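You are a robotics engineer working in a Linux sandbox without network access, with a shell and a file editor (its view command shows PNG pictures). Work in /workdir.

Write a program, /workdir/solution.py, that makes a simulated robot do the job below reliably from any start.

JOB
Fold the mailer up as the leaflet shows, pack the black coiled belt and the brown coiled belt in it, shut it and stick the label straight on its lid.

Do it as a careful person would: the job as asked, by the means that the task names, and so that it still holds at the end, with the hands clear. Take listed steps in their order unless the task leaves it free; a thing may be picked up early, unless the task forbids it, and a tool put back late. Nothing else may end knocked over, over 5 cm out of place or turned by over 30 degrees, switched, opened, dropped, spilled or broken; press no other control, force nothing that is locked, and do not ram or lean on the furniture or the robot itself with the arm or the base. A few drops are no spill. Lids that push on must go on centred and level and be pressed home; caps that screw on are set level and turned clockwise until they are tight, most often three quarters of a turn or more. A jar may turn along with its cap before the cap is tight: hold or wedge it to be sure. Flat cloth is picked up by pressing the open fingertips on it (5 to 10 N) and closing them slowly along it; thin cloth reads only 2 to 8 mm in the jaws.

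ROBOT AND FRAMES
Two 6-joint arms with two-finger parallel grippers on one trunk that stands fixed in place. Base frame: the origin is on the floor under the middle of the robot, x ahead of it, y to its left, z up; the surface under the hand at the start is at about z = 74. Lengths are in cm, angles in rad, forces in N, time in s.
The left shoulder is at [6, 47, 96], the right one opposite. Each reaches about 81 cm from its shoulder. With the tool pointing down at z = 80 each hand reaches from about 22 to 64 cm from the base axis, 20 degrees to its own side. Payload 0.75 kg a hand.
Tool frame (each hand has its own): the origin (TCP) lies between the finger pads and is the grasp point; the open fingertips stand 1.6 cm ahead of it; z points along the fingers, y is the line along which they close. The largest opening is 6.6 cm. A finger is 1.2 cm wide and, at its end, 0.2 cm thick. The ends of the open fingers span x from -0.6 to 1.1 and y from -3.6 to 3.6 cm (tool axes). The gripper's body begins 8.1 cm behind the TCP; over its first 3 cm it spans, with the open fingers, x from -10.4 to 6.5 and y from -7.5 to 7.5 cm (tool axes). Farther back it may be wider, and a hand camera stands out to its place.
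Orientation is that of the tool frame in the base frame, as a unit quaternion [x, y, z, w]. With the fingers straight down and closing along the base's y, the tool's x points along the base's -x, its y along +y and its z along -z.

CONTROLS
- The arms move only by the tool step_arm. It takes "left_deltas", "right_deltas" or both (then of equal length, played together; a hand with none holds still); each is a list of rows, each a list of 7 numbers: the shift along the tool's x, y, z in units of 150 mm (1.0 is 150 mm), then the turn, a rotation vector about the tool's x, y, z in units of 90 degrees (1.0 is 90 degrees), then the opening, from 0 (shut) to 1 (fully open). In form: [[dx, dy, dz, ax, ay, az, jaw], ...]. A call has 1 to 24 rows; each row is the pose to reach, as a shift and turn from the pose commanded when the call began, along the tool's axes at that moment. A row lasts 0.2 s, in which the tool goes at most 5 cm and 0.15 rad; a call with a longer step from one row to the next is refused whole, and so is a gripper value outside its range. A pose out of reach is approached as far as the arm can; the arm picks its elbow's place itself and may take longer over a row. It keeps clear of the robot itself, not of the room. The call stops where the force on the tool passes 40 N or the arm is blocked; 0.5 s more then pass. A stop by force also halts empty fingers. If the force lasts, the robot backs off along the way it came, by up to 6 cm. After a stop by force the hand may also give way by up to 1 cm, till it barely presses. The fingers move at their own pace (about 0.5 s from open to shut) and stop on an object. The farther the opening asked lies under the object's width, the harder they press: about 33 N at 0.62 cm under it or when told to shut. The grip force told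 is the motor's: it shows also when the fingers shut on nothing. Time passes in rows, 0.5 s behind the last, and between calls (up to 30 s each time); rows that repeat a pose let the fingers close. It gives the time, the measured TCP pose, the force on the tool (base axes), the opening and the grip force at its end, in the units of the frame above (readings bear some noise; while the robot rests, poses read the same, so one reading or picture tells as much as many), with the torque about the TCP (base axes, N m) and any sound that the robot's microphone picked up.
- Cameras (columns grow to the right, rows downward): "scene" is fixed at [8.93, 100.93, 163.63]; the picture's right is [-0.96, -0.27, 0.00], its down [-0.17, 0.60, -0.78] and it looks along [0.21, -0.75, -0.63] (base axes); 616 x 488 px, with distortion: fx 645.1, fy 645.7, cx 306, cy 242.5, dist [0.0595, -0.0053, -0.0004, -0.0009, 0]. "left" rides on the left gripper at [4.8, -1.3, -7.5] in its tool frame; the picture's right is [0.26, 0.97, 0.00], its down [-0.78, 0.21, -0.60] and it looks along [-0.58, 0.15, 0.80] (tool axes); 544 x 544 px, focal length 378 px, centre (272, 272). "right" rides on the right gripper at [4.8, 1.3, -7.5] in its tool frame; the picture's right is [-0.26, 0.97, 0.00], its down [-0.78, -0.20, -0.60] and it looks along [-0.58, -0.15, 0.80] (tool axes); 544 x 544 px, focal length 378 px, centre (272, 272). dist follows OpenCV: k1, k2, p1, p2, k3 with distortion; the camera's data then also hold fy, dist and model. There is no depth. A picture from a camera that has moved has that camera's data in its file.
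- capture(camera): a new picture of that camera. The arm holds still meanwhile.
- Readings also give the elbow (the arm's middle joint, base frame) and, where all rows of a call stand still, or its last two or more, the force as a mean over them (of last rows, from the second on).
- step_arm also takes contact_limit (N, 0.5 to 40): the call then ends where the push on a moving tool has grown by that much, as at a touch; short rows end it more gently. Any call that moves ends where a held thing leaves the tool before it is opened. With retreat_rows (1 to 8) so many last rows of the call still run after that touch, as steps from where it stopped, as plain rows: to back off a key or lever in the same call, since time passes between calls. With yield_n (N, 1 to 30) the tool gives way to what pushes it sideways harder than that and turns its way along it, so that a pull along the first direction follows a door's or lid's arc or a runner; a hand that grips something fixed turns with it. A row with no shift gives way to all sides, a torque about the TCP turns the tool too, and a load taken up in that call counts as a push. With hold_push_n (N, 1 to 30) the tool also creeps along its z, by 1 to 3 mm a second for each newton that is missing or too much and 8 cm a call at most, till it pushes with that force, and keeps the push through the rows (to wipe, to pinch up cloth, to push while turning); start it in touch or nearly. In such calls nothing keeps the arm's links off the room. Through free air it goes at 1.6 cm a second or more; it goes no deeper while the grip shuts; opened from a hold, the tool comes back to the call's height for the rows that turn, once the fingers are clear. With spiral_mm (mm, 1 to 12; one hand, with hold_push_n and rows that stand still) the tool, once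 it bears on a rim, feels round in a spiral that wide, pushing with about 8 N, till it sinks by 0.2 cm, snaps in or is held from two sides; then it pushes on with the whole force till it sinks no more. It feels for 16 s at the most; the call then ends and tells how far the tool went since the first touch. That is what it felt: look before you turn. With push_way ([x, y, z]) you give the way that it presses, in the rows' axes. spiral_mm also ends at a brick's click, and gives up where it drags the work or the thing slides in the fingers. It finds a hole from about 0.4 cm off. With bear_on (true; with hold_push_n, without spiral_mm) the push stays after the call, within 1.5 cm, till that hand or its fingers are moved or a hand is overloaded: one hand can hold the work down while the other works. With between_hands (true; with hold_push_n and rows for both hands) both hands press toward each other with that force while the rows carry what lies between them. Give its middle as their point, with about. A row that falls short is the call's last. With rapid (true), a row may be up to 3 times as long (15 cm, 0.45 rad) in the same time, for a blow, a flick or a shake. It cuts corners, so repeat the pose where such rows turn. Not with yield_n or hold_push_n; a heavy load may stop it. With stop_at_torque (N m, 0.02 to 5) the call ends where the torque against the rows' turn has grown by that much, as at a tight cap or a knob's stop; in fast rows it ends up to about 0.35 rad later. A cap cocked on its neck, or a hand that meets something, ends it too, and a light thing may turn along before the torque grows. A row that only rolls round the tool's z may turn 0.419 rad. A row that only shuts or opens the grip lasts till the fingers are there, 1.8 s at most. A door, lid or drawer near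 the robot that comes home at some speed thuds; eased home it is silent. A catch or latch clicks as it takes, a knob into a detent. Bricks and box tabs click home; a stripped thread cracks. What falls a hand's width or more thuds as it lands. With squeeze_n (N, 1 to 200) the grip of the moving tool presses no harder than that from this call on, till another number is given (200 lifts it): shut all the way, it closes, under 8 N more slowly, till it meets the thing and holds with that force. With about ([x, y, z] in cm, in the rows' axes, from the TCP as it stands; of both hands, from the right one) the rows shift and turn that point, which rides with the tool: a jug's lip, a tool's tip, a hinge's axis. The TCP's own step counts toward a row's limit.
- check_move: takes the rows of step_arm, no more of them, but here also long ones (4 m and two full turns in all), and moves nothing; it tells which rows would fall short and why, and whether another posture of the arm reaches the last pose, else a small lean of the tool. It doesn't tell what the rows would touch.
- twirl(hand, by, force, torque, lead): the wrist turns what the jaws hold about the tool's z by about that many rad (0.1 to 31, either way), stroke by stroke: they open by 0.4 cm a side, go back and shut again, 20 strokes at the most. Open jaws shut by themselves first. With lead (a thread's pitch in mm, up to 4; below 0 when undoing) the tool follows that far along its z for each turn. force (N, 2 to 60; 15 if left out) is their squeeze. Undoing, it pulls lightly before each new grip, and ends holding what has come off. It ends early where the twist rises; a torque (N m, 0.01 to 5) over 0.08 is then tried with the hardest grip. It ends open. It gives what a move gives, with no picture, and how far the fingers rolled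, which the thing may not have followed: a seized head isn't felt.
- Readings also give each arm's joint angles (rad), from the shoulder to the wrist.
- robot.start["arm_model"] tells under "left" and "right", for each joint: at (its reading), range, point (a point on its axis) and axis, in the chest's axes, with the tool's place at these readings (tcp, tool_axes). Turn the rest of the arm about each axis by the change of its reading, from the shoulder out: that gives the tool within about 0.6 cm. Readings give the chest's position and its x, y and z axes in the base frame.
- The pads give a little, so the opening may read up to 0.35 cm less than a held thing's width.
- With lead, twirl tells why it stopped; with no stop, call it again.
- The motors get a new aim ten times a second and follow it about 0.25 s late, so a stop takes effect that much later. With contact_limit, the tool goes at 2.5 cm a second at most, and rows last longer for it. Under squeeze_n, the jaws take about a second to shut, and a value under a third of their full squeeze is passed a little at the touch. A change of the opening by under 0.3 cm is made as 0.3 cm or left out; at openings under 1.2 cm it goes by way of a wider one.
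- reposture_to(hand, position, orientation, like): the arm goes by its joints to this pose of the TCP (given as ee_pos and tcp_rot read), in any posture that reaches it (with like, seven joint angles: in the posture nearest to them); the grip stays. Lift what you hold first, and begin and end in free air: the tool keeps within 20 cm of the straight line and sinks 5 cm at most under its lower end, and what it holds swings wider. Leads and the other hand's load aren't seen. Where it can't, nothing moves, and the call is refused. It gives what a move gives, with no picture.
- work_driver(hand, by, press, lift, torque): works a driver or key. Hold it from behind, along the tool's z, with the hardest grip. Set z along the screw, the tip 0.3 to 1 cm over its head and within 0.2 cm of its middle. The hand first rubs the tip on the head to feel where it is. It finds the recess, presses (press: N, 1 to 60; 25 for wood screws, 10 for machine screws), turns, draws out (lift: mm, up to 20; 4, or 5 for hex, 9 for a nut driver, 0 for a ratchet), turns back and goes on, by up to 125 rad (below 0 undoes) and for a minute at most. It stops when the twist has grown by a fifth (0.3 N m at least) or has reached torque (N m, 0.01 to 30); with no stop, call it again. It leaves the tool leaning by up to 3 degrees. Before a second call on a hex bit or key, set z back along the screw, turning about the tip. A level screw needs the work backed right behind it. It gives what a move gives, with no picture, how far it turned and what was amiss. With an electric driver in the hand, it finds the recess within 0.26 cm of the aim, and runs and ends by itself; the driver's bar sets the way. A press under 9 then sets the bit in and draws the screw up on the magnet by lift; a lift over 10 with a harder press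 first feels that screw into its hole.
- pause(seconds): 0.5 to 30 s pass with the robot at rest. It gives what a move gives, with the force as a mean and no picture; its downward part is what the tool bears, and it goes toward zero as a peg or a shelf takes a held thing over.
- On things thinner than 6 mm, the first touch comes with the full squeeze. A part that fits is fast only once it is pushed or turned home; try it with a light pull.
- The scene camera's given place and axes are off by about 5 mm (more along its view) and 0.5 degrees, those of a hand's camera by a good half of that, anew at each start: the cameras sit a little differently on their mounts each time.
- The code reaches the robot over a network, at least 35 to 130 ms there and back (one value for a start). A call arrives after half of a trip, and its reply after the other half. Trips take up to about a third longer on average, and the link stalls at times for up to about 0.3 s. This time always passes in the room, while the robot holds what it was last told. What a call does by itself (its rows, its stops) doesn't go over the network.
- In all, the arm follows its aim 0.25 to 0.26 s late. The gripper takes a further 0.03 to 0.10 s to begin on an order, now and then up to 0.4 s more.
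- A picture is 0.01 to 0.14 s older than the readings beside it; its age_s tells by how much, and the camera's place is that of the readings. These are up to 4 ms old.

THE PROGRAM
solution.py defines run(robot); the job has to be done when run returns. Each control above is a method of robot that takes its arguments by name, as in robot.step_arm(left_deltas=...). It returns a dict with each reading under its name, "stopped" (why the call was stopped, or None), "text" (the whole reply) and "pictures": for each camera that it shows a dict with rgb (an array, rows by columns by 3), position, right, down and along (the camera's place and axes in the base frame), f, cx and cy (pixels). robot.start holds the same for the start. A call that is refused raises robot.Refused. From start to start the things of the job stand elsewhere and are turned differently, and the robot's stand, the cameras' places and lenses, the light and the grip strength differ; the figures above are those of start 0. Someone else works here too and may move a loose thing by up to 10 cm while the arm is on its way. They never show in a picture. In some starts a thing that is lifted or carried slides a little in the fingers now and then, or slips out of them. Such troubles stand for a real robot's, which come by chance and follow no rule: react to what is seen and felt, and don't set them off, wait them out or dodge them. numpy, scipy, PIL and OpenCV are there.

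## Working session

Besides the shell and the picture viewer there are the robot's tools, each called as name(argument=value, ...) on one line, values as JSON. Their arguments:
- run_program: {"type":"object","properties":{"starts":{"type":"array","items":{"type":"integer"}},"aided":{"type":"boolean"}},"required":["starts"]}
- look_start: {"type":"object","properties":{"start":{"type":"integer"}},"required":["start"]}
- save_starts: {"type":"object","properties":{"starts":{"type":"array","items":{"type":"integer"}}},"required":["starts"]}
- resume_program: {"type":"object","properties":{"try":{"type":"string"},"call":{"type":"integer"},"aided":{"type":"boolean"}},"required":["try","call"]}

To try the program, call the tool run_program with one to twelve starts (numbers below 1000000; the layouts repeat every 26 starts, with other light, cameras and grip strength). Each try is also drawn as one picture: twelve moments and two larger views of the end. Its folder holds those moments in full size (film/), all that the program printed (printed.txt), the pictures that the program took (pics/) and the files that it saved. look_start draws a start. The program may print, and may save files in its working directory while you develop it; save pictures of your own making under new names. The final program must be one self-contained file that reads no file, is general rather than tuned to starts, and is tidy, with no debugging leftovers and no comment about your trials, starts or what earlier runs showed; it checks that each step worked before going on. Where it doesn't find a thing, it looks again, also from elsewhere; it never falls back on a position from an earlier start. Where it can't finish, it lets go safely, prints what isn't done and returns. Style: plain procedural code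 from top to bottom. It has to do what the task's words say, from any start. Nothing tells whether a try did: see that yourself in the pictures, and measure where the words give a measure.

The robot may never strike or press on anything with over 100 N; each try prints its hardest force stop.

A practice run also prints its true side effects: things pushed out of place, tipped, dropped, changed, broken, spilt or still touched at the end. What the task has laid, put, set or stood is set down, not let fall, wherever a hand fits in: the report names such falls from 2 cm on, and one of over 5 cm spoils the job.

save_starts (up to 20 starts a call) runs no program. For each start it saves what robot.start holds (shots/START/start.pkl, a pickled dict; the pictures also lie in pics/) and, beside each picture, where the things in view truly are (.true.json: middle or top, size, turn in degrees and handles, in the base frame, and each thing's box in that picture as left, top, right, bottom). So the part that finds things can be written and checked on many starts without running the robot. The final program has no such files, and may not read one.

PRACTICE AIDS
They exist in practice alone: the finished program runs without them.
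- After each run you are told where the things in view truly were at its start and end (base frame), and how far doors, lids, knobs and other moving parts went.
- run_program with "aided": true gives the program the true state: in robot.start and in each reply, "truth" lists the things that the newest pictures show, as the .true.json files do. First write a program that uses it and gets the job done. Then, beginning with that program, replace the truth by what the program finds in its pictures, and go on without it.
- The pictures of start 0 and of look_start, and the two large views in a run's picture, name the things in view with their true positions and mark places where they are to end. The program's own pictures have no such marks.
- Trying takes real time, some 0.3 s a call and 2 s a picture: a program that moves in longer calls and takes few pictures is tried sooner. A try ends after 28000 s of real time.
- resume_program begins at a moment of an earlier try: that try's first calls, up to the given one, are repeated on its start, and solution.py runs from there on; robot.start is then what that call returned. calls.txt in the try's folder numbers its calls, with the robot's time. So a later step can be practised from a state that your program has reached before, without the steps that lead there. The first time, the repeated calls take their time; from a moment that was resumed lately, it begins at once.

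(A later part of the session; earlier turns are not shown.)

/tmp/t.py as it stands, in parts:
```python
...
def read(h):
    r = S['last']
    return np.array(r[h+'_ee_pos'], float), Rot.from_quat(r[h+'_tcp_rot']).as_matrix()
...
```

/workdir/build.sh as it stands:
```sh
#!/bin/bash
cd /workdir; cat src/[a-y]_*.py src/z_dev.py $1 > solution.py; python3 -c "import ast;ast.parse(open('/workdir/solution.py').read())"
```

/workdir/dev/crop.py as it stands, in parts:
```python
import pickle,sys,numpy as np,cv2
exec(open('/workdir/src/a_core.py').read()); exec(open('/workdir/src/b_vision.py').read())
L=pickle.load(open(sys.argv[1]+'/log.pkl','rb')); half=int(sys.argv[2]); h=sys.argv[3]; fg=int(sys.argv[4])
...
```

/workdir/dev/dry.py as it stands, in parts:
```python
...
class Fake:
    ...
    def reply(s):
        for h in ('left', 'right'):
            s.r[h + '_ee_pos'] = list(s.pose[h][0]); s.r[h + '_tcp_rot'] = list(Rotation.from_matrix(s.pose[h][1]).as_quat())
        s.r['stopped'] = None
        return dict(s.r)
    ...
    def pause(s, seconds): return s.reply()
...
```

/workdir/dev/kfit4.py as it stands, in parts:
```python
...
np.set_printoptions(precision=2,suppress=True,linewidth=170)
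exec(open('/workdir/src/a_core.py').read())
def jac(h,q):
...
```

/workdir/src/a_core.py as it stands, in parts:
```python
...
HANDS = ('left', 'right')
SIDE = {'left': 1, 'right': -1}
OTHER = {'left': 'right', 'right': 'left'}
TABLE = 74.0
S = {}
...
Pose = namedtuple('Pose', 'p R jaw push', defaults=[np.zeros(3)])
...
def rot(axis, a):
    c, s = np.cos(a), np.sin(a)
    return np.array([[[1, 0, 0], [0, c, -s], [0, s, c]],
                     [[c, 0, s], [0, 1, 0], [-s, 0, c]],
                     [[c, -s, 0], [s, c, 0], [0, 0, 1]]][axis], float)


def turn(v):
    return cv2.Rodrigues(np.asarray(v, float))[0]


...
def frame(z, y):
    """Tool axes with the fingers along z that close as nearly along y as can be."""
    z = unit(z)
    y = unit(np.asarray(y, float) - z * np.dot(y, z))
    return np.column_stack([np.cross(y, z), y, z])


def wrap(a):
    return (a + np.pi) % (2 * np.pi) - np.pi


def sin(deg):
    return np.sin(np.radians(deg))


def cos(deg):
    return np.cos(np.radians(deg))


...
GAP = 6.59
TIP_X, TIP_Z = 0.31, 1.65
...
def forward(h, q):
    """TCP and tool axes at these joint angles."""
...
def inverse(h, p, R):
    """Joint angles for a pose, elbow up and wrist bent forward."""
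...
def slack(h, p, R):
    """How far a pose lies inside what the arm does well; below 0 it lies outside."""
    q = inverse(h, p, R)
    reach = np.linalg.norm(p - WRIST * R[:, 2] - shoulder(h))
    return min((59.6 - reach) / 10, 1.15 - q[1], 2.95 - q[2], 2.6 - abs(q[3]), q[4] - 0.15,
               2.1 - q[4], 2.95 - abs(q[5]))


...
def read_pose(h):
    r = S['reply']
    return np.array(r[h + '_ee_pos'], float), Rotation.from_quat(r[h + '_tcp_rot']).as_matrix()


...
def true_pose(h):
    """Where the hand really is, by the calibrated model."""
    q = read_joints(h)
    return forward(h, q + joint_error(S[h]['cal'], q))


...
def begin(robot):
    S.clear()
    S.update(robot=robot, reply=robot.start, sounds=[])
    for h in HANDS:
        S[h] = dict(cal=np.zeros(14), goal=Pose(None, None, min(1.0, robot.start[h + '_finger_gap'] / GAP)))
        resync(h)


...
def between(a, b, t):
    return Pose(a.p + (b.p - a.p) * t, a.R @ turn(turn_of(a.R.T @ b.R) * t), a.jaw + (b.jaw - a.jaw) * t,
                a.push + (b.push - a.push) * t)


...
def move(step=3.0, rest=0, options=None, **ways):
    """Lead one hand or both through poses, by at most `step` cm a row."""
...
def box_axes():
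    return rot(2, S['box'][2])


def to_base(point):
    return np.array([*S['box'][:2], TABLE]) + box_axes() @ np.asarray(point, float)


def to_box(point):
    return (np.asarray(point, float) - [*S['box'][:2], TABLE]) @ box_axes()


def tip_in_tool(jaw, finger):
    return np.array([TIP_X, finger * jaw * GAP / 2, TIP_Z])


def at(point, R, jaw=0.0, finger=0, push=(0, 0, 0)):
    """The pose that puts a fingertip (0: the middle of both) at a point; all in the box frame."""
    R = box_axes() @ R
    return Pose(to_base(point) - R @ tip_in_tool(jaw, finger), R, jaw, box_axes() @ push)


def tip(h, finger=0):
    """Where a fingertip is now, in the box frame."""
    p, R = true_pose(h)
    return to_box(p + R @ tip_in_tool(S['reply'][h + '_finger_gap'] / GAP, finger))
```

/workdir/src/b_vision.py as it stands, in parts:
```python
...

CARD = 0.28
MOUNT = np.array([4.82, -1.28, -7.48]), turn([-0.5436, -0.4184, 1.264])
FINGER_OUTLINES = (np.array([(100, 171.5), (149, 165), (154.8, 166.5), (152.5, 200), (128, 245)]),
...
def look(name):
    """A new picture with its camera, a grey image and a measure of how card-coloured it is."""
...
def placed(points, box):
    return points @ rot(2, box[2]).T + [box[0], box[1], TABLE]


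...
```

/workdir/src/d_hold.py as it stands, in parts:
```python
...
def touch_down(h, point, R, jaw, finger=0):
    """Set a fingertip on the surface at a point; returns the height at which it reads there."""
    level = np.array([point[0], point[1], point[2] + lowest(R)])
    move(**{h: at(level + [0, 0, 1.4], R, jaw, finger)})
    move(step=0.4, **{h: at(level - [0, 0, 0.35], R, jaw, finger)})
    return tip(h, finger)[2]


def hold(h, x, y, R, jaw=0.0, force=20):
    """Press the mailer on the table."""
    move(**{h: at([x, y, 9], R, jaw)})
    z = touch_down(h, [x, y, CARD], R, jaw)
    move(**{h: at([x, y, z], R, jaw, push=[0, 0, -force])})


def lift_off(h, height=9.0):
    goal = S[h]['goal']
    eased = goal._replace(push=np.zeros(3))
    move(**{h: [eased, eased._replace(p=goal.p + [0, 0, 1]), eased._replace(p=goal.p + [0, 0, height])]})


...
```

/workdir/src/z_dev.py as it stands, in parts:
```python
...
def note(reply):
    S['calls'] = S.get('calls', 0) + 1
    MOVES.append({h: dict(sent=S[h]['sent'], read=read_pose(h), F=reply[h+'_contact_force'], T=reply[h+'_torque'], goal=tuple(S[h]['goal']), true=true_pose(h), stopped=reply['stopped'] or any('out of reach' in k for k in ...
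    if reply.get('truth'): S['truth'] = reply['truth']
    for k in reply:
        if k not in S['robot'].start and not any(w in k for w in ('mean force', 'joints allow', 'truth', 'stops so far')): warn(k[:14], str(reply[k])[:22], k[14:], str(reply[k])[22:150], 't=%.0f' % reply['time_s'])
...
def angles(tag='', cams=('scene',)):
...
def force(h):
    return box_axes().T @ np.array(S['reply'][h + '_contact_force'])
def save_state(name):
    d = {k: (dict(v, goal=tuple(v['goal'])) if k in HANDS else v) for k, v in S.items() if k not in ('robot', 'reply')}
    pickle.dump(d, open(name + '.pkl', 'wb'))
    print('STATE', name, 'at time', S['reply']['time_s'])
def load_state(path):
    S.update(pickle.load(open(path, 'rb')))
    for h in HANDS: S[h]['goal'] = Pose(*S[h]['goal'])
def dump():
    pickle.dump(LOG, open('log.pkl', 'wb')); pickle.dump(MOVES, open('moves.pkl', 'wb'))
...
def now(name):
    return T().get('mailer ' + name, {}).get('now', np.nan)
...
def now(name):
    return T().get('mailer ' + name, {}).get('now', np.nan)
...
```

```bash
cd /workdir && cat > dev/e2.py <<'EOF'
def pry(name,h,u,foot,R0,fg,top=34,pitch=5,F=14,down=10):
    u=np.array(u,float); foot=np.array(foot,float); jaw=1.0
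    R=frame(-u*sin(pitch)-Z*cos(pitch),u*fg)
    P=lambda r,z,push=(0,0,0): at(foot+u*r+Z*z,R,jaw,fg,push)
    arc=lambda a,r,f=0,d=0: P(r*cos(a),z0+r*sin(a),-f*cos(a)*u-(f*sin(a)+d)*Z)
    move(**{h:P(R0+.6,8)})
    z0=touch_down(h,foot+u*(R0+.6),R,jaw,fg); look(h)
    move(step=0.3,**{h:[P(R0-.1,z0,-F/2*u-down*Z),P(R0-.1,z0,-F*u-down*Z)]})
    t=tip(h,fg)-foot; print(name,'z0 %.2f in %.2f %.2f f%.0f a%.1f'%(z0,t@u-R0,t[2]-z0,force(h)@u,now(name)))
    move(step=0.5,**{h:[arc(a,R0-.1,F*(1+a/100),-3) for a in np.linspace(0,top,5)[1:]]}); t=tip(h,fg)-foot
    print(top,'> %.1f r %.2f z %.1f'%(now(name),np.hypot(t@u,t[2]-0.14)-R0,np.degrees(np.arctan2(t[2]-z0,t@u))),force(h))
    move(step=1,**{h:[arc(top,R0+.2),arc(top,R0+1.2),P(R0+1,4)]}); print('rest',now(name)); look(h)
def run(robot):
    begin(robot)
    load_state('/workdir/runs/019_start20/s0.pkl')
    lift_off('right',4)
    hold('right',4.0,0.0,frame([0.1,1,-1],[0,1,0]),force=32)
    name,h,R0='front wall','left',5.85
    pry(name,h,[-1,0,0],[-5.15,2.3,0],R0,-1,F=15)
    a0=now(name)
    if a0<2 and 'DRY' not in globals(): return
    lift_off('right',3); hold('right',0,-9.5,frame([0.1,0.6,-1],[0,1,0]),force=20)
    u=np.array([-1.,0,0]); foot=np.array([-5.15,2.3,0]); p=15
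    R=frame(-u*sin(p)-Z*cos(p),-u); P=lambda r,z: at(foot+u*r+Z*z,R,1.0,-1)
    def E(a,d):
        if a<90-p: return P(R0*cos(a)+0.14*sin(a)-d*sin(p),0.14+R0*sin(a)-0.14*cos(a)-d*cos(p))
        return P((R0-d)*cos(a)+0.14,0.14+(R0-d)*sin(a))
    z0=touch_down(h,foot+u*(R0+.6),R,1.0,-1)
    move(step=0.5,left=[P(R0*cos(a0)-0.6,z0)]); print(now(name),force(h),tip(h,-1))
    for top in (45,65,85,95,105,115):
        move(step=0.7,left=[E(a,min(1.6,R0*sin(a))+(0.4 if a<40 else 0)) for a in np.linspace(a0+5,top,8)])
        a1=now(name); f=force(h); t=tip(h,-1)
        move(step=1,left=E(top-30,1.5)); a0=now(name)
        S['reply']=robot.pause(seconds=5); note(S['reply'])
        print(top,'at',a1,f,'tip',t,'rest',a0,now(name))
    angles()
    save_state('s1')
    dump()
EOF
./build.sh dev/e2.py; python3 dev/dry.py runs/019_start20/s0.pkl
```

```text
dry: calls 33 pics 3 time 66
```

resume_program(try="019_start20", call=47, aided=true)

```text
start 20: the program ran to its end; ended at 173 s after 40 calls; force stops 0; side effects: pk box front is still touched; pk box right side is still touched; picture: runs/035_start20/film.png
truly, at the start (base frame, cm): mailer middle [33.8, 1.6, 74.1], turned -84.0 degrees; coiled belt middle [61.7, 25.5, 74.9], turned -159.0 degrees; mailer inside top [34.2, 1.7, 74.3], turned -84.0 degrees; coiled belt middle [31.9, 36.9, 74.9], turned 130.0 degrees; label middle [37.5, -29.2, 81.5], turned -101.0 degrees; mailer left inner wall middle [32.0, 19.8, 74.1], turned to -0.0 degrees (shut 90.0, open 0.0); mailer left wall top middle [32.3, 16.6, 74.1], turned to -0.0 degrees (shut 90.0, open 0.0); mailer left back ear middle [40.7, 13.1, 74.1], turned to 0.0 degrees (shut 90.0, open 0.0); mailer left outer wall middle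 [32.6, 13.4, 74.1], turned to -0.0 degrees (shut 90.0, open 0.0); coiled belt middle [48.4, 30.8, 74.9], turned -130.0 degrees; mailer left lid wing middle [48.8, 13.0, 74.1], turned to 0.0 degrees (shut 90.0, open 0.0); mailer right front ear middle [26.9, -9.9, 74.1], turned to -0.0 degrees (shut 90.0, open 0.0); mailer left front ear middle [24.8, 11.5, 74.1], turned to -0.0 degrees (shut 90.0, open 0.0); mailer right outer wall middle [35.0, -10.1, 74.1], turned to -0.0 degrees (shut 90.0, open 0.0); mailer right wall top middle [35.3, -13.4, 74.1], turned to -0.0 degrees (shut 90.0, open 0.0); mailer front wall middle [25.8, 0.8, 74.1], turned to 0.0 degrees (shut 90.0, open 0.0)
truly, at the end (base frame, cm): mailer middle [41.4, 2.5, 74.5], turned -92.0 degrees; coiled belt middle [61.7, 25.5, 74.9], turned -159.0 degrees; mailer inside top [41.8, 2.5, 74.7], turned -92.0 degrees; coiled belt middle [31.9, 36.9, 74.9], turned 130.0 degrees; label middle [37.5, -29.2, 81.5], turned -101.0 degrees; mailer right outer wall middle [41.1, -9.3, 74.1], turned to 2.5 degrees (shut 90.0, open 0.0); mailer front wall middle [34.9, 2.5, 77.1], turned to 62.9 degrees (shut 90.0, open 0.0); mailer right wall top middle [41.0, -12.6, 74.1], turned to 0.0 degrees (shut 90.0, open 0.0); mailer right front ear middle [34.7, -8.2, 76.6], turned to 0.5 degrees (shut 90.0, open 0.0); mailer right back ear middle [49.1, -8.5, 74.2], turned to 2.4 degrees (shut 90.0, open 0.0); mailer right inner wall middle [40.9, -15.8, 74.2], turned to 0.0 degrees (shut 90.0, open 0.0); mailer left outer wall middle [41.7, 14.3, 75.1], turned to -0.0 degrees (shut 90.0, open 0.0); mailer back wall middle [49.5, 2.3, 74.5], turned to 0.0 degrees (shut 90.0, open 0.0); mailer left wall top middle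 [41.8, 17.5, 75.2], turned to -0.0 degrees (shut 90.0, open 0.0); mailer right lid wing middle [57.2, -7.8, 74.2], turned to 1.9 degrees (shut 90.0, open 0.0); mailer left back ear middle [49.7, 13.0, 75.0], turned to 0.0 degrees (shut 90.0, open 0.0)
truly, parts that move: mailer left inner wall turns from 90 (shut) to 0 (open) degrees: -0 at the start, -0 to -0 on the way, -0 at the end; mailer left wall top turns from 90 (shut) to 0 (open) degrees: -0 at the start, -0 to -0 on the way, -0 at the end; mailer left back ear turns from 90 (shut) to 0 (open) degrees: 0 at the start, 0 to 0 on the way, 0 at the end; mailer left outer wall turns from 90 (shut) to 0 (open) degrees: -0 at the start, -0 to -0 on the way, -0 at the end; mailer left lid wing turns from 90 (shut) to 0 (open) degrees: 0 at the start, 0 to 0 on the way, 0 at the end; mailer right front ear turns from 90 (shut) to 0 (open) degrees: -0 at the start, -0 to 2.9 on the way, 0.5 at the end; mailer left front ear turns from 90 (shut) to 0 (open) degrees: -0 at the start, -0 to -0 on the way, 0 at the end; mailer right outer wall turns from 90 (shut) to 0 (open) degrees: -0 at the start, -0 to 5.5 on the way, 2.5 at the end
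front wall z0 0.07 in -0.08 0.03 f15 a0.0
34 > 23.7 r -0.03 z 23.9 [-14.24  -0.15  -3.1 ]
rest 5.9
6.0 [-5.33  7.17  1.5 ] [-10.78   2.41   0.17]
45 at 16.9 [-6.15  1.01 -5.3 ] tip [-10.43   2.22   2.05] rest 7.8 7.8
65 at 28.6 [-8.41  6.18 -2.5 ] tip [-9.46  2.16  3.21] rest 16.0 15.0
85 at 59.5 [-8.71  7.6   2.  ] tip [-6.78  1.8   4.24] rest 39.5 39.5
95 at 65.8 [-7.8   7.74  1.2 ] tip [-6.07  1.88  4.27] rest 47.4 47.0
105 at 73.7 [-7.61  7.62  0.8 ] tip [-5.22  1.94  4.26] rest 58.3 57.8
115 at 76.7 [-8.46  8.38  2.2 ] tip [-4.77  1.9   3.96] rest 63.1 62.9
 t=173 (0.9 -0.4 0.5 y-5 t3) fw=63 rbe=2 rlw=2 row=2
STATE s1 at time 172.9
```

```bash
cd /workdir && python3 - <<'EOF'
s=open('src/a_core.py').read()
a=s.index('def at(point')
s=s[:a]+'''def mirror(h):
    return np.diag([1.0, SIDE[h], 1.0])


def at(h, point, R, jaw=0.0, finger=0, push=(0, 0, 0)):
    """The pose that puts a fingertip (0: the middle of both) at a point of the box frame.

    All is given as for the left hand, and is mirrored for the right one.
    """
    M = mirror(h)
    R = box_axes() @ M @ R @ M
    return Pose(to_base(M @ point) - R @ tip_in_tool(jaw, SIDE[h] * finger), R, jaw, box_axes() @ M @ push)


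def tip(h, finger=0):
    """Where a fingertip is now, in the terms of `at`."""
    p, R = true_pose(h)
    return mirror(h) @ to_box(p + R @ tip_in_tool(S['reply'][h + '_finger_gap'] / GAP, SIDE[h] * finger))


def leaning(x, y, closing):
    """Tool axes of a hand whose wrist leans by so many degrees towards X and Y."""
    return frame([-np.tan(np.radians(x)), -np.tan(np.radians(y)), -1], closing)


# ---------------------------------------------------------------- the mailer's panels

CARD = 0.28
X, Y, Z = np.eye(3)


def both_sides(half):
    return half + [(x, -y) for x, y in half[::-1]]


def panel_table():
    """For each panel: its parent, a point of its crease, the way it points when flat, and its outline."""
    ear = [(5.5, 8.48), (5.5, 12.7), (5.9, 13.05), (9.25, 13.05), (10.63, 10.7), (10.78, 8.48)]
    wing = [(11.25, 7.7), (11.65, 9.2), (12.25, 10.1), (13.0, 10.9), (14.1, 11.75), (15.4, 12.55), (18.4, 12.55),
            (20.05, 7.7)]
    tuck = [(20.97, 7.2), (24.2, 7.2), (25.0, 7.0), (25.6, 6.55), (26.0, 5.9), (26.1, 5.3)]
    table = {'floor': (None, 0, Z, both_sides([(-5.15, 8.82), (5.15, 8.82)])),
             'front': ('floor', 5.15, -X, both_sides([(-11.0, 1.05), (-11.0, 8.48), (-5.15, 8.48)])),
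             'back': ('floor', 5.15, X, both_sides([(5.15, 8.48), (11.06, 8.48)])),
             'lid': ('back', 11.06, X, both_sides([(11.06, 7.7), (20.97, 7.7)])),
             'tuck': ('lid', 20.97, X, both_sides(tuck))}
    for h, s in SIDE.items():
        for name, parent, crease, outline in (
                ('front ear', 'front', 8.48, [(-x, y) for x, y in ear]), ('back ear', 'back', 8.48, ear),
                ('wing', 'lid', 7.7, wing),
                ('outer', 'floor', 8.82, [(-5.25, 8.82), (-5.25, 14.73), (5.25, 14.73), (5.25, 8.82)]),
                ('top', h + ' outer', 14.73, [(-4.85, 14.73), (-4.85, 15.4), (4.85, 15.4), (4.85, 14.73)]),
                ('inner', h + ' top', 15.4, [(-4.85, 15.4), (-4.55, 20.8), (4.55, 20.8), (4.85, 15.4)])):
            table[h + ' ' + name] = (parent, crease, s * Y, [(x, s * y) for x, y in outline])
    return table


PANELS = panel_table()


def panel_pose(name, fold):
    """The turn and shift that take a panel from where it lay flat to where the creases' angles put it."""
    parent, crease, way, _ = PANELS[name]
    if parent is None:
        return np.eye(3), np.zeros(3)
    R, t = panel_pose(parent, fold)
    hinge, bend = crease * way + CARD / 2 * Z, turn(np.radians(fold.get(name, 0)) * np.cross(way, Z))
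    return R @ bend, R @ (hinge - bend @ hinge) + t


def folded(name, points, fold):
    R, t = panel_pose(name, fold)
    return np.asarray(points, float) @ R.T + t


'''
s=s.replace("S.update(robot=robot, reply=robot.start, sounds=[])","S.update(robot=robot, reply=robot.start, fold={})")
open('src/a_core.py','w').write(s)
s=open('src/b_vision.py').read().replace("CARD = 0.28\n",""); open('src/b_vision.py','w').write(s)
EOF
cat > src/z_dev.py <<'EOF'
import pickle, time
from scipy.spatial import cKDTree
np.set_printoptions(precision=2, suppress=True, linewidth=160)
LOG, MOVES, WARNED = [], [], set()
NAMES = {'front': 'front wall', 'back': 'back wall', 'lid': 'lid', 'tuck': 'tuck flap'}
for _h in HANDS:
    NAMES.update({_h + ' ' + a: _h + ' ' + b for a, b in (('front ear', 'front ear'), ('back ear', 'back ear'), ('wing', 'lid wing'), ('outer', 'outer wall'), ('top', 'wall top'), ('inner', 'inner wall'))})
def dry(): return 'DRY' in globals()
def warn(kind, who, *rest):
    if (kind, who, S.get('tag')) not in WARNED: print('  !!', kind, S.get('tag'), who, *rest)
    WARNED.add((kind, who, S.get('tag')))
def keep(view, reply):
    if reply.get('truth'): S['truth'] = reply['truth']
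    LOG.append(dict(name=view['name'], rgb=reply['pictures'][view['name']]['rgb'], view={k: v for k, v in view.items() if k not in ('rgb', 'grey', 'warm')}, fold=dict(S['fold']),
                    truth=reply.get('truth'), box=np.array(S.get('box', [0, 0, 0])), tag=S.get('tag'), t=S['reply']['time_s'], hands={h: (*true_pose(h), S['reply'][h+'_finger_gap']/GAP) for h in HANDS}))
def note(reply):
    MOVES.append({h: dict(sent=S[h]['sent'], read=read_pose(h), F=reply[h+'_contact_force'], T=reply[h+'_torque'], goal=tuple(S[h]['goal']), true=true_pose(h), stopped=reply['stopped'] or any('out of reach' in k for k in reply), way=S[h]['way'].copy(), tag=S.get('tag')) for h in HANDS})
    if reply.get('truth'): S['truth'] = reply['truth']
    for k in reply:
        if k not in S['robot'].start and not any(w in k for w in ('mean force', 'joints allow', 'truth', 'stops so far')):
            if 'reach' in k: warn('REACH', k[:5], str(reply[k])[:120], 't=%.0f' % reply['time_s'])
            else: print('  **', S.get('tag'), 't=%.0f' % reply['time_s'], k, ':', str(reply[k])[:90])
def T():
    return {t['name']: t for t in S.get('truth') or S['robot'].start.get('truth') or []}
def now(name):
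    return T().get('mailer ' + NAMES[name], {}).get('now', np.nan)
def true_box():
    m = T()['mailer']; return np.array([*m['centre'][:2], np.radians(m['yaw'] + 90)])
def short(n): return ''.join(w[0] for w in n.split()) if ' ' in n else n
def angles(tag='', cams=(), take=False):
    """print the true angles; take: adopt them and the box pose"""
    if not S.get('truth') or dry(): return
    seen = dict(T())
    for c in cams:
        look(c); seen.update(T())
    m = seen.get('mailer'); f = {n: seen['mailer ' + k]['now'] for n, k in NAMES.items() if 'mailer ' + k in seen}
    g = S.get('gauge', np.array([0.24, -0.27, -0.003]))
    print(tag, 't=%.0f' % S['reply']['time_s'], '(%.1f %.1f %.1f y%d t%d)' % (*to_box(m['centre'] + np.r_[g[:2], 0]), m['yaw'] + 90 - np.degrees(S['box'][2]), m['tilt']) if m else '',
          ' '.join('%s=%.0f' % (short(n), a) for n, a in f.items() if abs(a) > 0.9))
    if take:
        S['fold'].update(f)
        if m: S['box'] = np.array([*m['centre'][:2], np.radians(m['yaw'] + 90)]) + g
def force(h):
    return mirror(h) @ box_axes().T @ np.array(S['reply'][h + '_contact_force'])
def save_state(name):
    d = {k: (dict(v, goal=tuple(v['goal'])) if k in HANDS else v) for k, v in S.items() if k not in ('robot', 'reply')}
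    pickle.dump(d, open(name + '.pkl', 'wb'))
    print('STATE', name, 'at time', S['reply']['time_s'])
def load_state(path):
    S.update(pickle.load(open(path, 'rb')))
    for h in HANDS: S[h]['goal'] = Pose(*S[h]['goal'])
def dump():
    pickle.dump(LOG, open('log.pkl', 'wb')); pickle.dump(MOVES, open('moves.pkl', 'wb'))
def _frustum(a, b, d=0.8):
    a, b = np.array(a, float), np.array(b, float); out = []
    n = max(2, int(abs(a[4] - b[4]) / d) + 1)
    for k, t in enumerate(np.linspace(0, 1, n)):
        x0, x1, y0, y1, z = a + t * (b - a)
        xs = np.linspace(x0, x1, max(2, int(abs(x1 - x0) / d) + 1)); ys = np.linspace(y0, y1, max(2, int(abs(y1 - y0) / d) + 1))
        out += [(x, y, z) for i, x in enumerate(xs) for j, y in enumerate(ys) if k in (0, n - 1) or i in (0, len(xs) - 1) or j in (0, len(ys) - 1)]
    return np.array(out)
_FING = np.vstack([_frustum((-0.17, 0.79, 0, 0.2, 1.65), (-0.6, 1.1, 0, 0.35, 0.6), 0.5), _frustum((-0.6, 1.1, 0, 0.35, 0.6), (-2.8, 2.8, 0, 2.6, -5), 0.5), _frustum((-2.8, 2.8, 0, 2.6, -5), (-2.8, 2.8, 0, 2.6, -7.4))])
_BODY = np.vstack([_frustum((-2.6, 2.6, -7.6, 7.6, -7.4), (-2.6, 2.6, -7.6, 7.6, -10.3)), _frustum((2.6, 6.5, -3, 3, -7), (2.6, 6.5, -3, 3, -9.5)),
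                   _frustum((-11, -2.6, -2.2, 2.2, -9.5), (-11, -2.6, -2.2, 2.2, -13.5)), _frustum((-3.2, 3.2, -3.2, 3.2, -10.3), (-3.2, 3.2, -3.2, 3.2, -23), 1.2)])
def hand_local(jaw):
    f = _FING + [0, jaw * GAP / 2, 0]
    return np.vstack([f, f * [1, -1, 1], _BODY])
def hand_cloud(pose):
    return hand_local(pose.jaw) @ pose.R.T + pose.p
def _panel_points(name):
    poly = np.array(PANELS[name][3], np.float32); lo, hi = poly.min(0), poly.max(0)
    g = np.stack(np.meshgrid(*[np.linspace(a, b, int((b - a) / 0.4) + 2) for a, b in zip(lo, hi)]), -1).reshape(-1, 2)
    g = g[[cv2.pointPolygonTest(poly, tuple(map(float, q)), True) > -0.05 for q in g]]
    return np.c_[g, np.full(len(g), CARD / 2)]
_PANEL_POINTS = {n: _panel_points(n) for n in PANELS}
def box_cloud(fold, skip=()):
    names = [n for n in PANELS if n not in skip]
    return np.vstack([folded(n, _PANEL_POINTS[n], fold) for n in names]), np.concatenate([[n] * len(_PANEL_POINTS[n]) for n in names])
def check_path(h, path):
    s = [slack(h, p, R) for p, R, *j in path]
    if min(s) < 0:
        p, R, *j = path[int(np.argmin(s))]; warn('SLACK', h, round(min(s), 2), p, inverse(h, p, R))
    tree = cKDTree(hand_cloud(S[OTHER[h]]['goal'])); worst = (9, None); low = 9; near = 99; hit = (9, None, None)
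    if 'box' in S: pts, names = box_cloud(S['fold'], S.get('moving', ())); box = cKDTree(placed(pts, S['box']))
    for pose in path[::-1][::2]:
        loc = hand_local(pose.jaw); c = loc @ pose.R.T + pose.p; d = tree.query(c, distance_upper_bound=3)[0]
        if d.min() < worst[0]: worst = (d.min(), loc[d.argmin()])
        low = min(low, c[-len(_BODY):, 2].min() - TABLE); near = min(near, np.r_[c[c[:, 2] < 86, 0], 99].min())
        if 'box' in S:
            m = loc[:, 2] < -1.0; d, k = box.query(c[m], distance_upper_bound=2)
            if d.min() < hit[0]: hit = (d.min(), loc[m][d.argmin()], names[k[d.argmin()]], to_box(pose.p))
    if worst[0] < 0.9: warn('HANDS', h, round(worst[0], 1), 'at tool point', worst[1])
    if low < 0.8: warn('LOW', h, round(low, 1))
    if near < 16.5: warn('BODY', h, round(near, 1))
    if hit[0] < 0.55: warn('BOX', h + ' ' + hit[2], round(hit[0], 1), 'tool point', hit[1], 'tcp', hit[3])
EOF
grep -n "tuck\|flap" -o shots/20/pics/*.true.json | sort | uniq -c; python3 - <<'EOF'
import json,glob
names=set()
for f in glob.glob('/workdir/shots/*/pics/*.true.json'):
    for t in json.load(open(f))['things']: names.add(t['name'])
print(names)
EOF
```

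```text
{'label feeder', 'mailer lid', 'mailer front wall', 'mailer left lid wing', 'mailer tuck flap', 'mailer right wall top', 'mailer', 'mailer right inner wall', 'label', 'mailer right outer wall', 'mailer left outer wall', 'mailer right front ear', 'mailer inside', 'mailer left inner wall', 'mailer left wall top', 'mailer left front ear', 'coiled belt', 'mailer back wall', 'mailer left back ear', 'mailer right back ear', 'mailer right lid wing'}
```

```bash
cd /workdir && cat > src/d_hold.py <<'EOF'
# ---------------------------------------------------------------- holding and sliding the mailer

def lowest(R):
    """How far the lowest corner of a fingertip lies under its middle."""
    return 0.48 * abs(R[2, 0]) + 0.28 * abs(R[2, 1])


def raised(pose, by):
    return pose._replace(p=pose.p + by * Z, push=np.zeros(3))


def travel(h, pose, height=None):
    """Go to a pose through free air, turning the wrist the way that its joints allow."""
    first = S[h]['goal']
    q0, q1 = inverse(h, first.p, first.R), inverse(h, pose.p, pose.R)
    way = []
    for t in np.linspace(0, 1, 7)[1:-1]:
        way.append(between(first, pose, t)._replace(R=forward(h, q0 + (q1 - q0) * t)[1]))
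    if height is not None:
        way = [raised(p, max(0, TABLE + height - p.p[2])) for p in [first] + way + [pose]]
    return move(step=4, **{h: way + [pose]})


def touch_down(h, point, R, jaw, finger=0):
    """Set a fingertip on the surface at a point; returns the height at which it reads there."""
    level = np.array([point[0], point[1], point[2] + lowest(R)])
    move(**{h: at(h, level + 1.4 * Z, R, jaw, finger)})
    move(step=0.4, **{h: at(h, level - 0.35 * Z, R, jaw, finger)})
    return tip(h, finger)[2]


def hold(h, x, y, R, force=22):
    """Press the mailer on the table with the shut fingers."""
    travel(h, at(h, [x, y, 9], R))
    z = touch_down(h, [x, y, CARD], R, 0.0)
    move(**{h: at(h, [x, y, z], R, push=-force * Z)})


def lift_off(h, height=9.0):
    goal = S[h]['goal']
    move(**{h: [raised(goal, 0), raised(goal, 1), raised(goal, height)]})


def slide(h, box):
    """Drag the mailer with the hand that presses it."""
    old, goal = np.array(S['box']), S[h]['goal']
    p, R = true_pose(h)
    spot, heading = to_box(p + TIP_Z * R[:, 2]), R[:, 1]
    local, axes = to_box(goal.p), box_axes().T @ goal.R
    way = []
    for t in np.linspace(0, 1, 9)[1:]:
        S['box'] = old + t * (box - old)
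        way.append(goal._replace(p=to_base(local), R=box_axes() @ axes))
    move(step=0.8, **{h: way})
    p, R = true_pose(h)
    angle = old[2] + wrap(np.arctan2(R[1, 1], R[0, 1]) - np.arctan2(heading[1], heading[0]))
    S['box'] = np.r_[(p + TIP_Z * R[:, 2] - rot(2, angle) @ spot)[:2], angle]


# ---------------------------------------------------------------- getting under a flat panel

def pitched(out, pitch, side=0):
    """Tool axes that close along `out` and lean that way, and which finger is then the outer one."""
    finger = -1 if out[0] < -0.5 else 1
    return frame(-out * sin(pitch) - Z * cos(pitch) - np.cross(Z, out) * sin(side), finger * out), finger


def pry(h, foot, out, reach, top, force=15):
    """Lift a panel by the friction of a finger pad that presses on its edge; returns the angle it got to.

    `foot` lies under the crease, and the edge lies `reach` from it along `out`.
    """
    foot = np.array([*foot, 0.0])
    R, finger = pitched(out, 5)
    travel(h, at(h, foot + (reach + 0.7) * out + 8 * Z, R, 1.0, finger))
    level = touch_down(h, foot + (reach + 0.7) * out, R, 1.0, finger)

    def on_arc(a, r, push=(0, 0, 0)):
        return at(h, foot + r * cos(a) * out + (level + r * sin(a)) * Z, R, 1.0, finger, push)

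    def found():
        d = tip(h, finger) - foot - level * Z
        return np.degrees(np.arctan2(d[2], d @ out)), np.hypot(d[2], d @ out)
    move(step=0.3, **{h: [on_arc(0, reach - 0.1, -f * out - 10 * Z) for f in (force / 2, force)]})
    angle, radius = found()
    print('   pry in', round(radius - reach, 2), end=' ')
    for a in np.arange(14, top + 7, 10):
        move(step=0.5, **{h: on_arc(a, radius - 0.1, 3 * Z - force * (cos(a) * out + sin(a) * Z))})
        if found()[1] < radius - 0.7 and not dry():
            break
        angle = found()[0]
    print('angle', round(angle, 1), 'r', round(found()[1] - radius, 2))
    move(step=1, **{h: [on_arc(a, radius + 0.3), on_arc(a, radius + 1.3), on_arc(40, reach + 2.5)]})
    return angle


def scoop(h, foot, out, reach, pitch, depth, side=0):
    """Run the outer finger under a lifted edge, raise the panel till it lies on the pad, and pinch it."""
    foot = np.array([*foot, 0.0])
    R, finger = pitched(out, pitch, side)
    travel(h, at(h, foot + (reach + 0.8) * out + 5 * Z, R, 1.0, finger))
    level = touch_down(h, foot + (reach + 0.8) * out, R, 1.0, finger)
    along = sin(pitch) * out + cos(pitch) * Z
    way = [at(h, foot + (reach - 0.3) * out + level * Z, R, 1.0, finger, -3 * Z)]
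    for a in np.linspace(0, 90 - pitch, 7)[1:]:
        edge = foot + reach * (cos(a) * out + sin(a) * Z) + CARD / 2 * Z
        under = min(depth, (edge[2] - level) / cos(pitch))
        way.append(at(h, edge - under * along - 0.4 * (1 - a / (90 - pitch)) * out, R, 1.0, finger))
    move(step=0.6, **{h: way})
    move(step=1.2, rest=1, **{h: at(h, foot + CARD / 2 * Z + (reach - depth) * along, R, 0.0)})
EOF
cat > dev/e6.py <<'EOF'
def carry(h,name,folds,step=1.5):
    """move the pinched panel through fold states"""
    M=mirror(h); g=S[h]['goal']
    R0,t0=panel_pose(name,S['fold']); p=R0.T@(to_box(g.p)-t0); R=R0.T@box_axes().T@g.R
    way=[]; f0=dict(S['fold'])
    for f in folds:
        for t in np.linspace(0,1,7)[1:]:
            Rp,tp=panel_pose(name,{**f0,**{k:f0.get(k,0)+t*(v-f0.get(k,0)) for k,v in f.items()}})
            way.append(g._replace(p=to_base(Rp@p+tp),R=box_axes()@Rp@R))
        f0.update(f)
    S['fold']=f0; S['moving']=('back','lid','tuck','left wing','left back ear','right wing','right back ear') if 'wing' in name else (name,)
    move(step=step,**{h:way}); S['moving']=()
    check_path(h,way[-1:]); check_path(OTHER[h],[S[OTHER[h]]['goal']])
def run(robot):
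    begin(robot)
    load_state('/workdir/runs/011_start20/cal.pkl'); S['fold']={}
    S['tag']='wing'
    hold('right',16.9,1,leaning(-20,40,Y),force=30)
    pry('left',[16.9,7.7],Y,4.85,45,force=13); look('left'); angles('pried')
    S['tag']='scoop'
    scoop('left',[16.9,7.7],Y,4.85,45,2.6); S['fold']['left wing']=45; angles('pinched'); print(S['reply']['left_finger_gap'])
    lift_off('right',6); S['tag']='hold'
    hold('right',-2,1,leaning(0,40,X))
    S['tag']='raise'
    carry('left','left wing',[{'back':15,'lid':8},{'back':75,'lid':10}]); angles('up',('scene','right')); print(force('left'),force('right'))
    carry('left','left wing',[{'back':57,'lid':0}]); angles('back'); print(force('left'))
    g=S['left']['goal']; move(left=[g._replace(jaw=0.5),g._replace(jaw=0.5,p=g.p-5*g.R[:,2])]); angles('released',('scene','left'),take=True)
    save_state('s1'); dump()
EOF
./build.sh dev/e6.py; python3 dev/dry.py runs/011_start20/cal.pkl
```

```text
  !! HANDS wing left 0.2 at tool point [  1.73  -7.6  -10.3 ]
  !! SLACK raise left -0.51 [42.76 12.78 85.32] [-0.74  0.48  2.23 -3.11  0.77  2.73]
  !! BOX raise left left wing 0.5 tool point [ 1.2   0.   -1.44] tcp [ 4.47 10.46 12.22]
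dry: calls 26 pics 1 time 49
```

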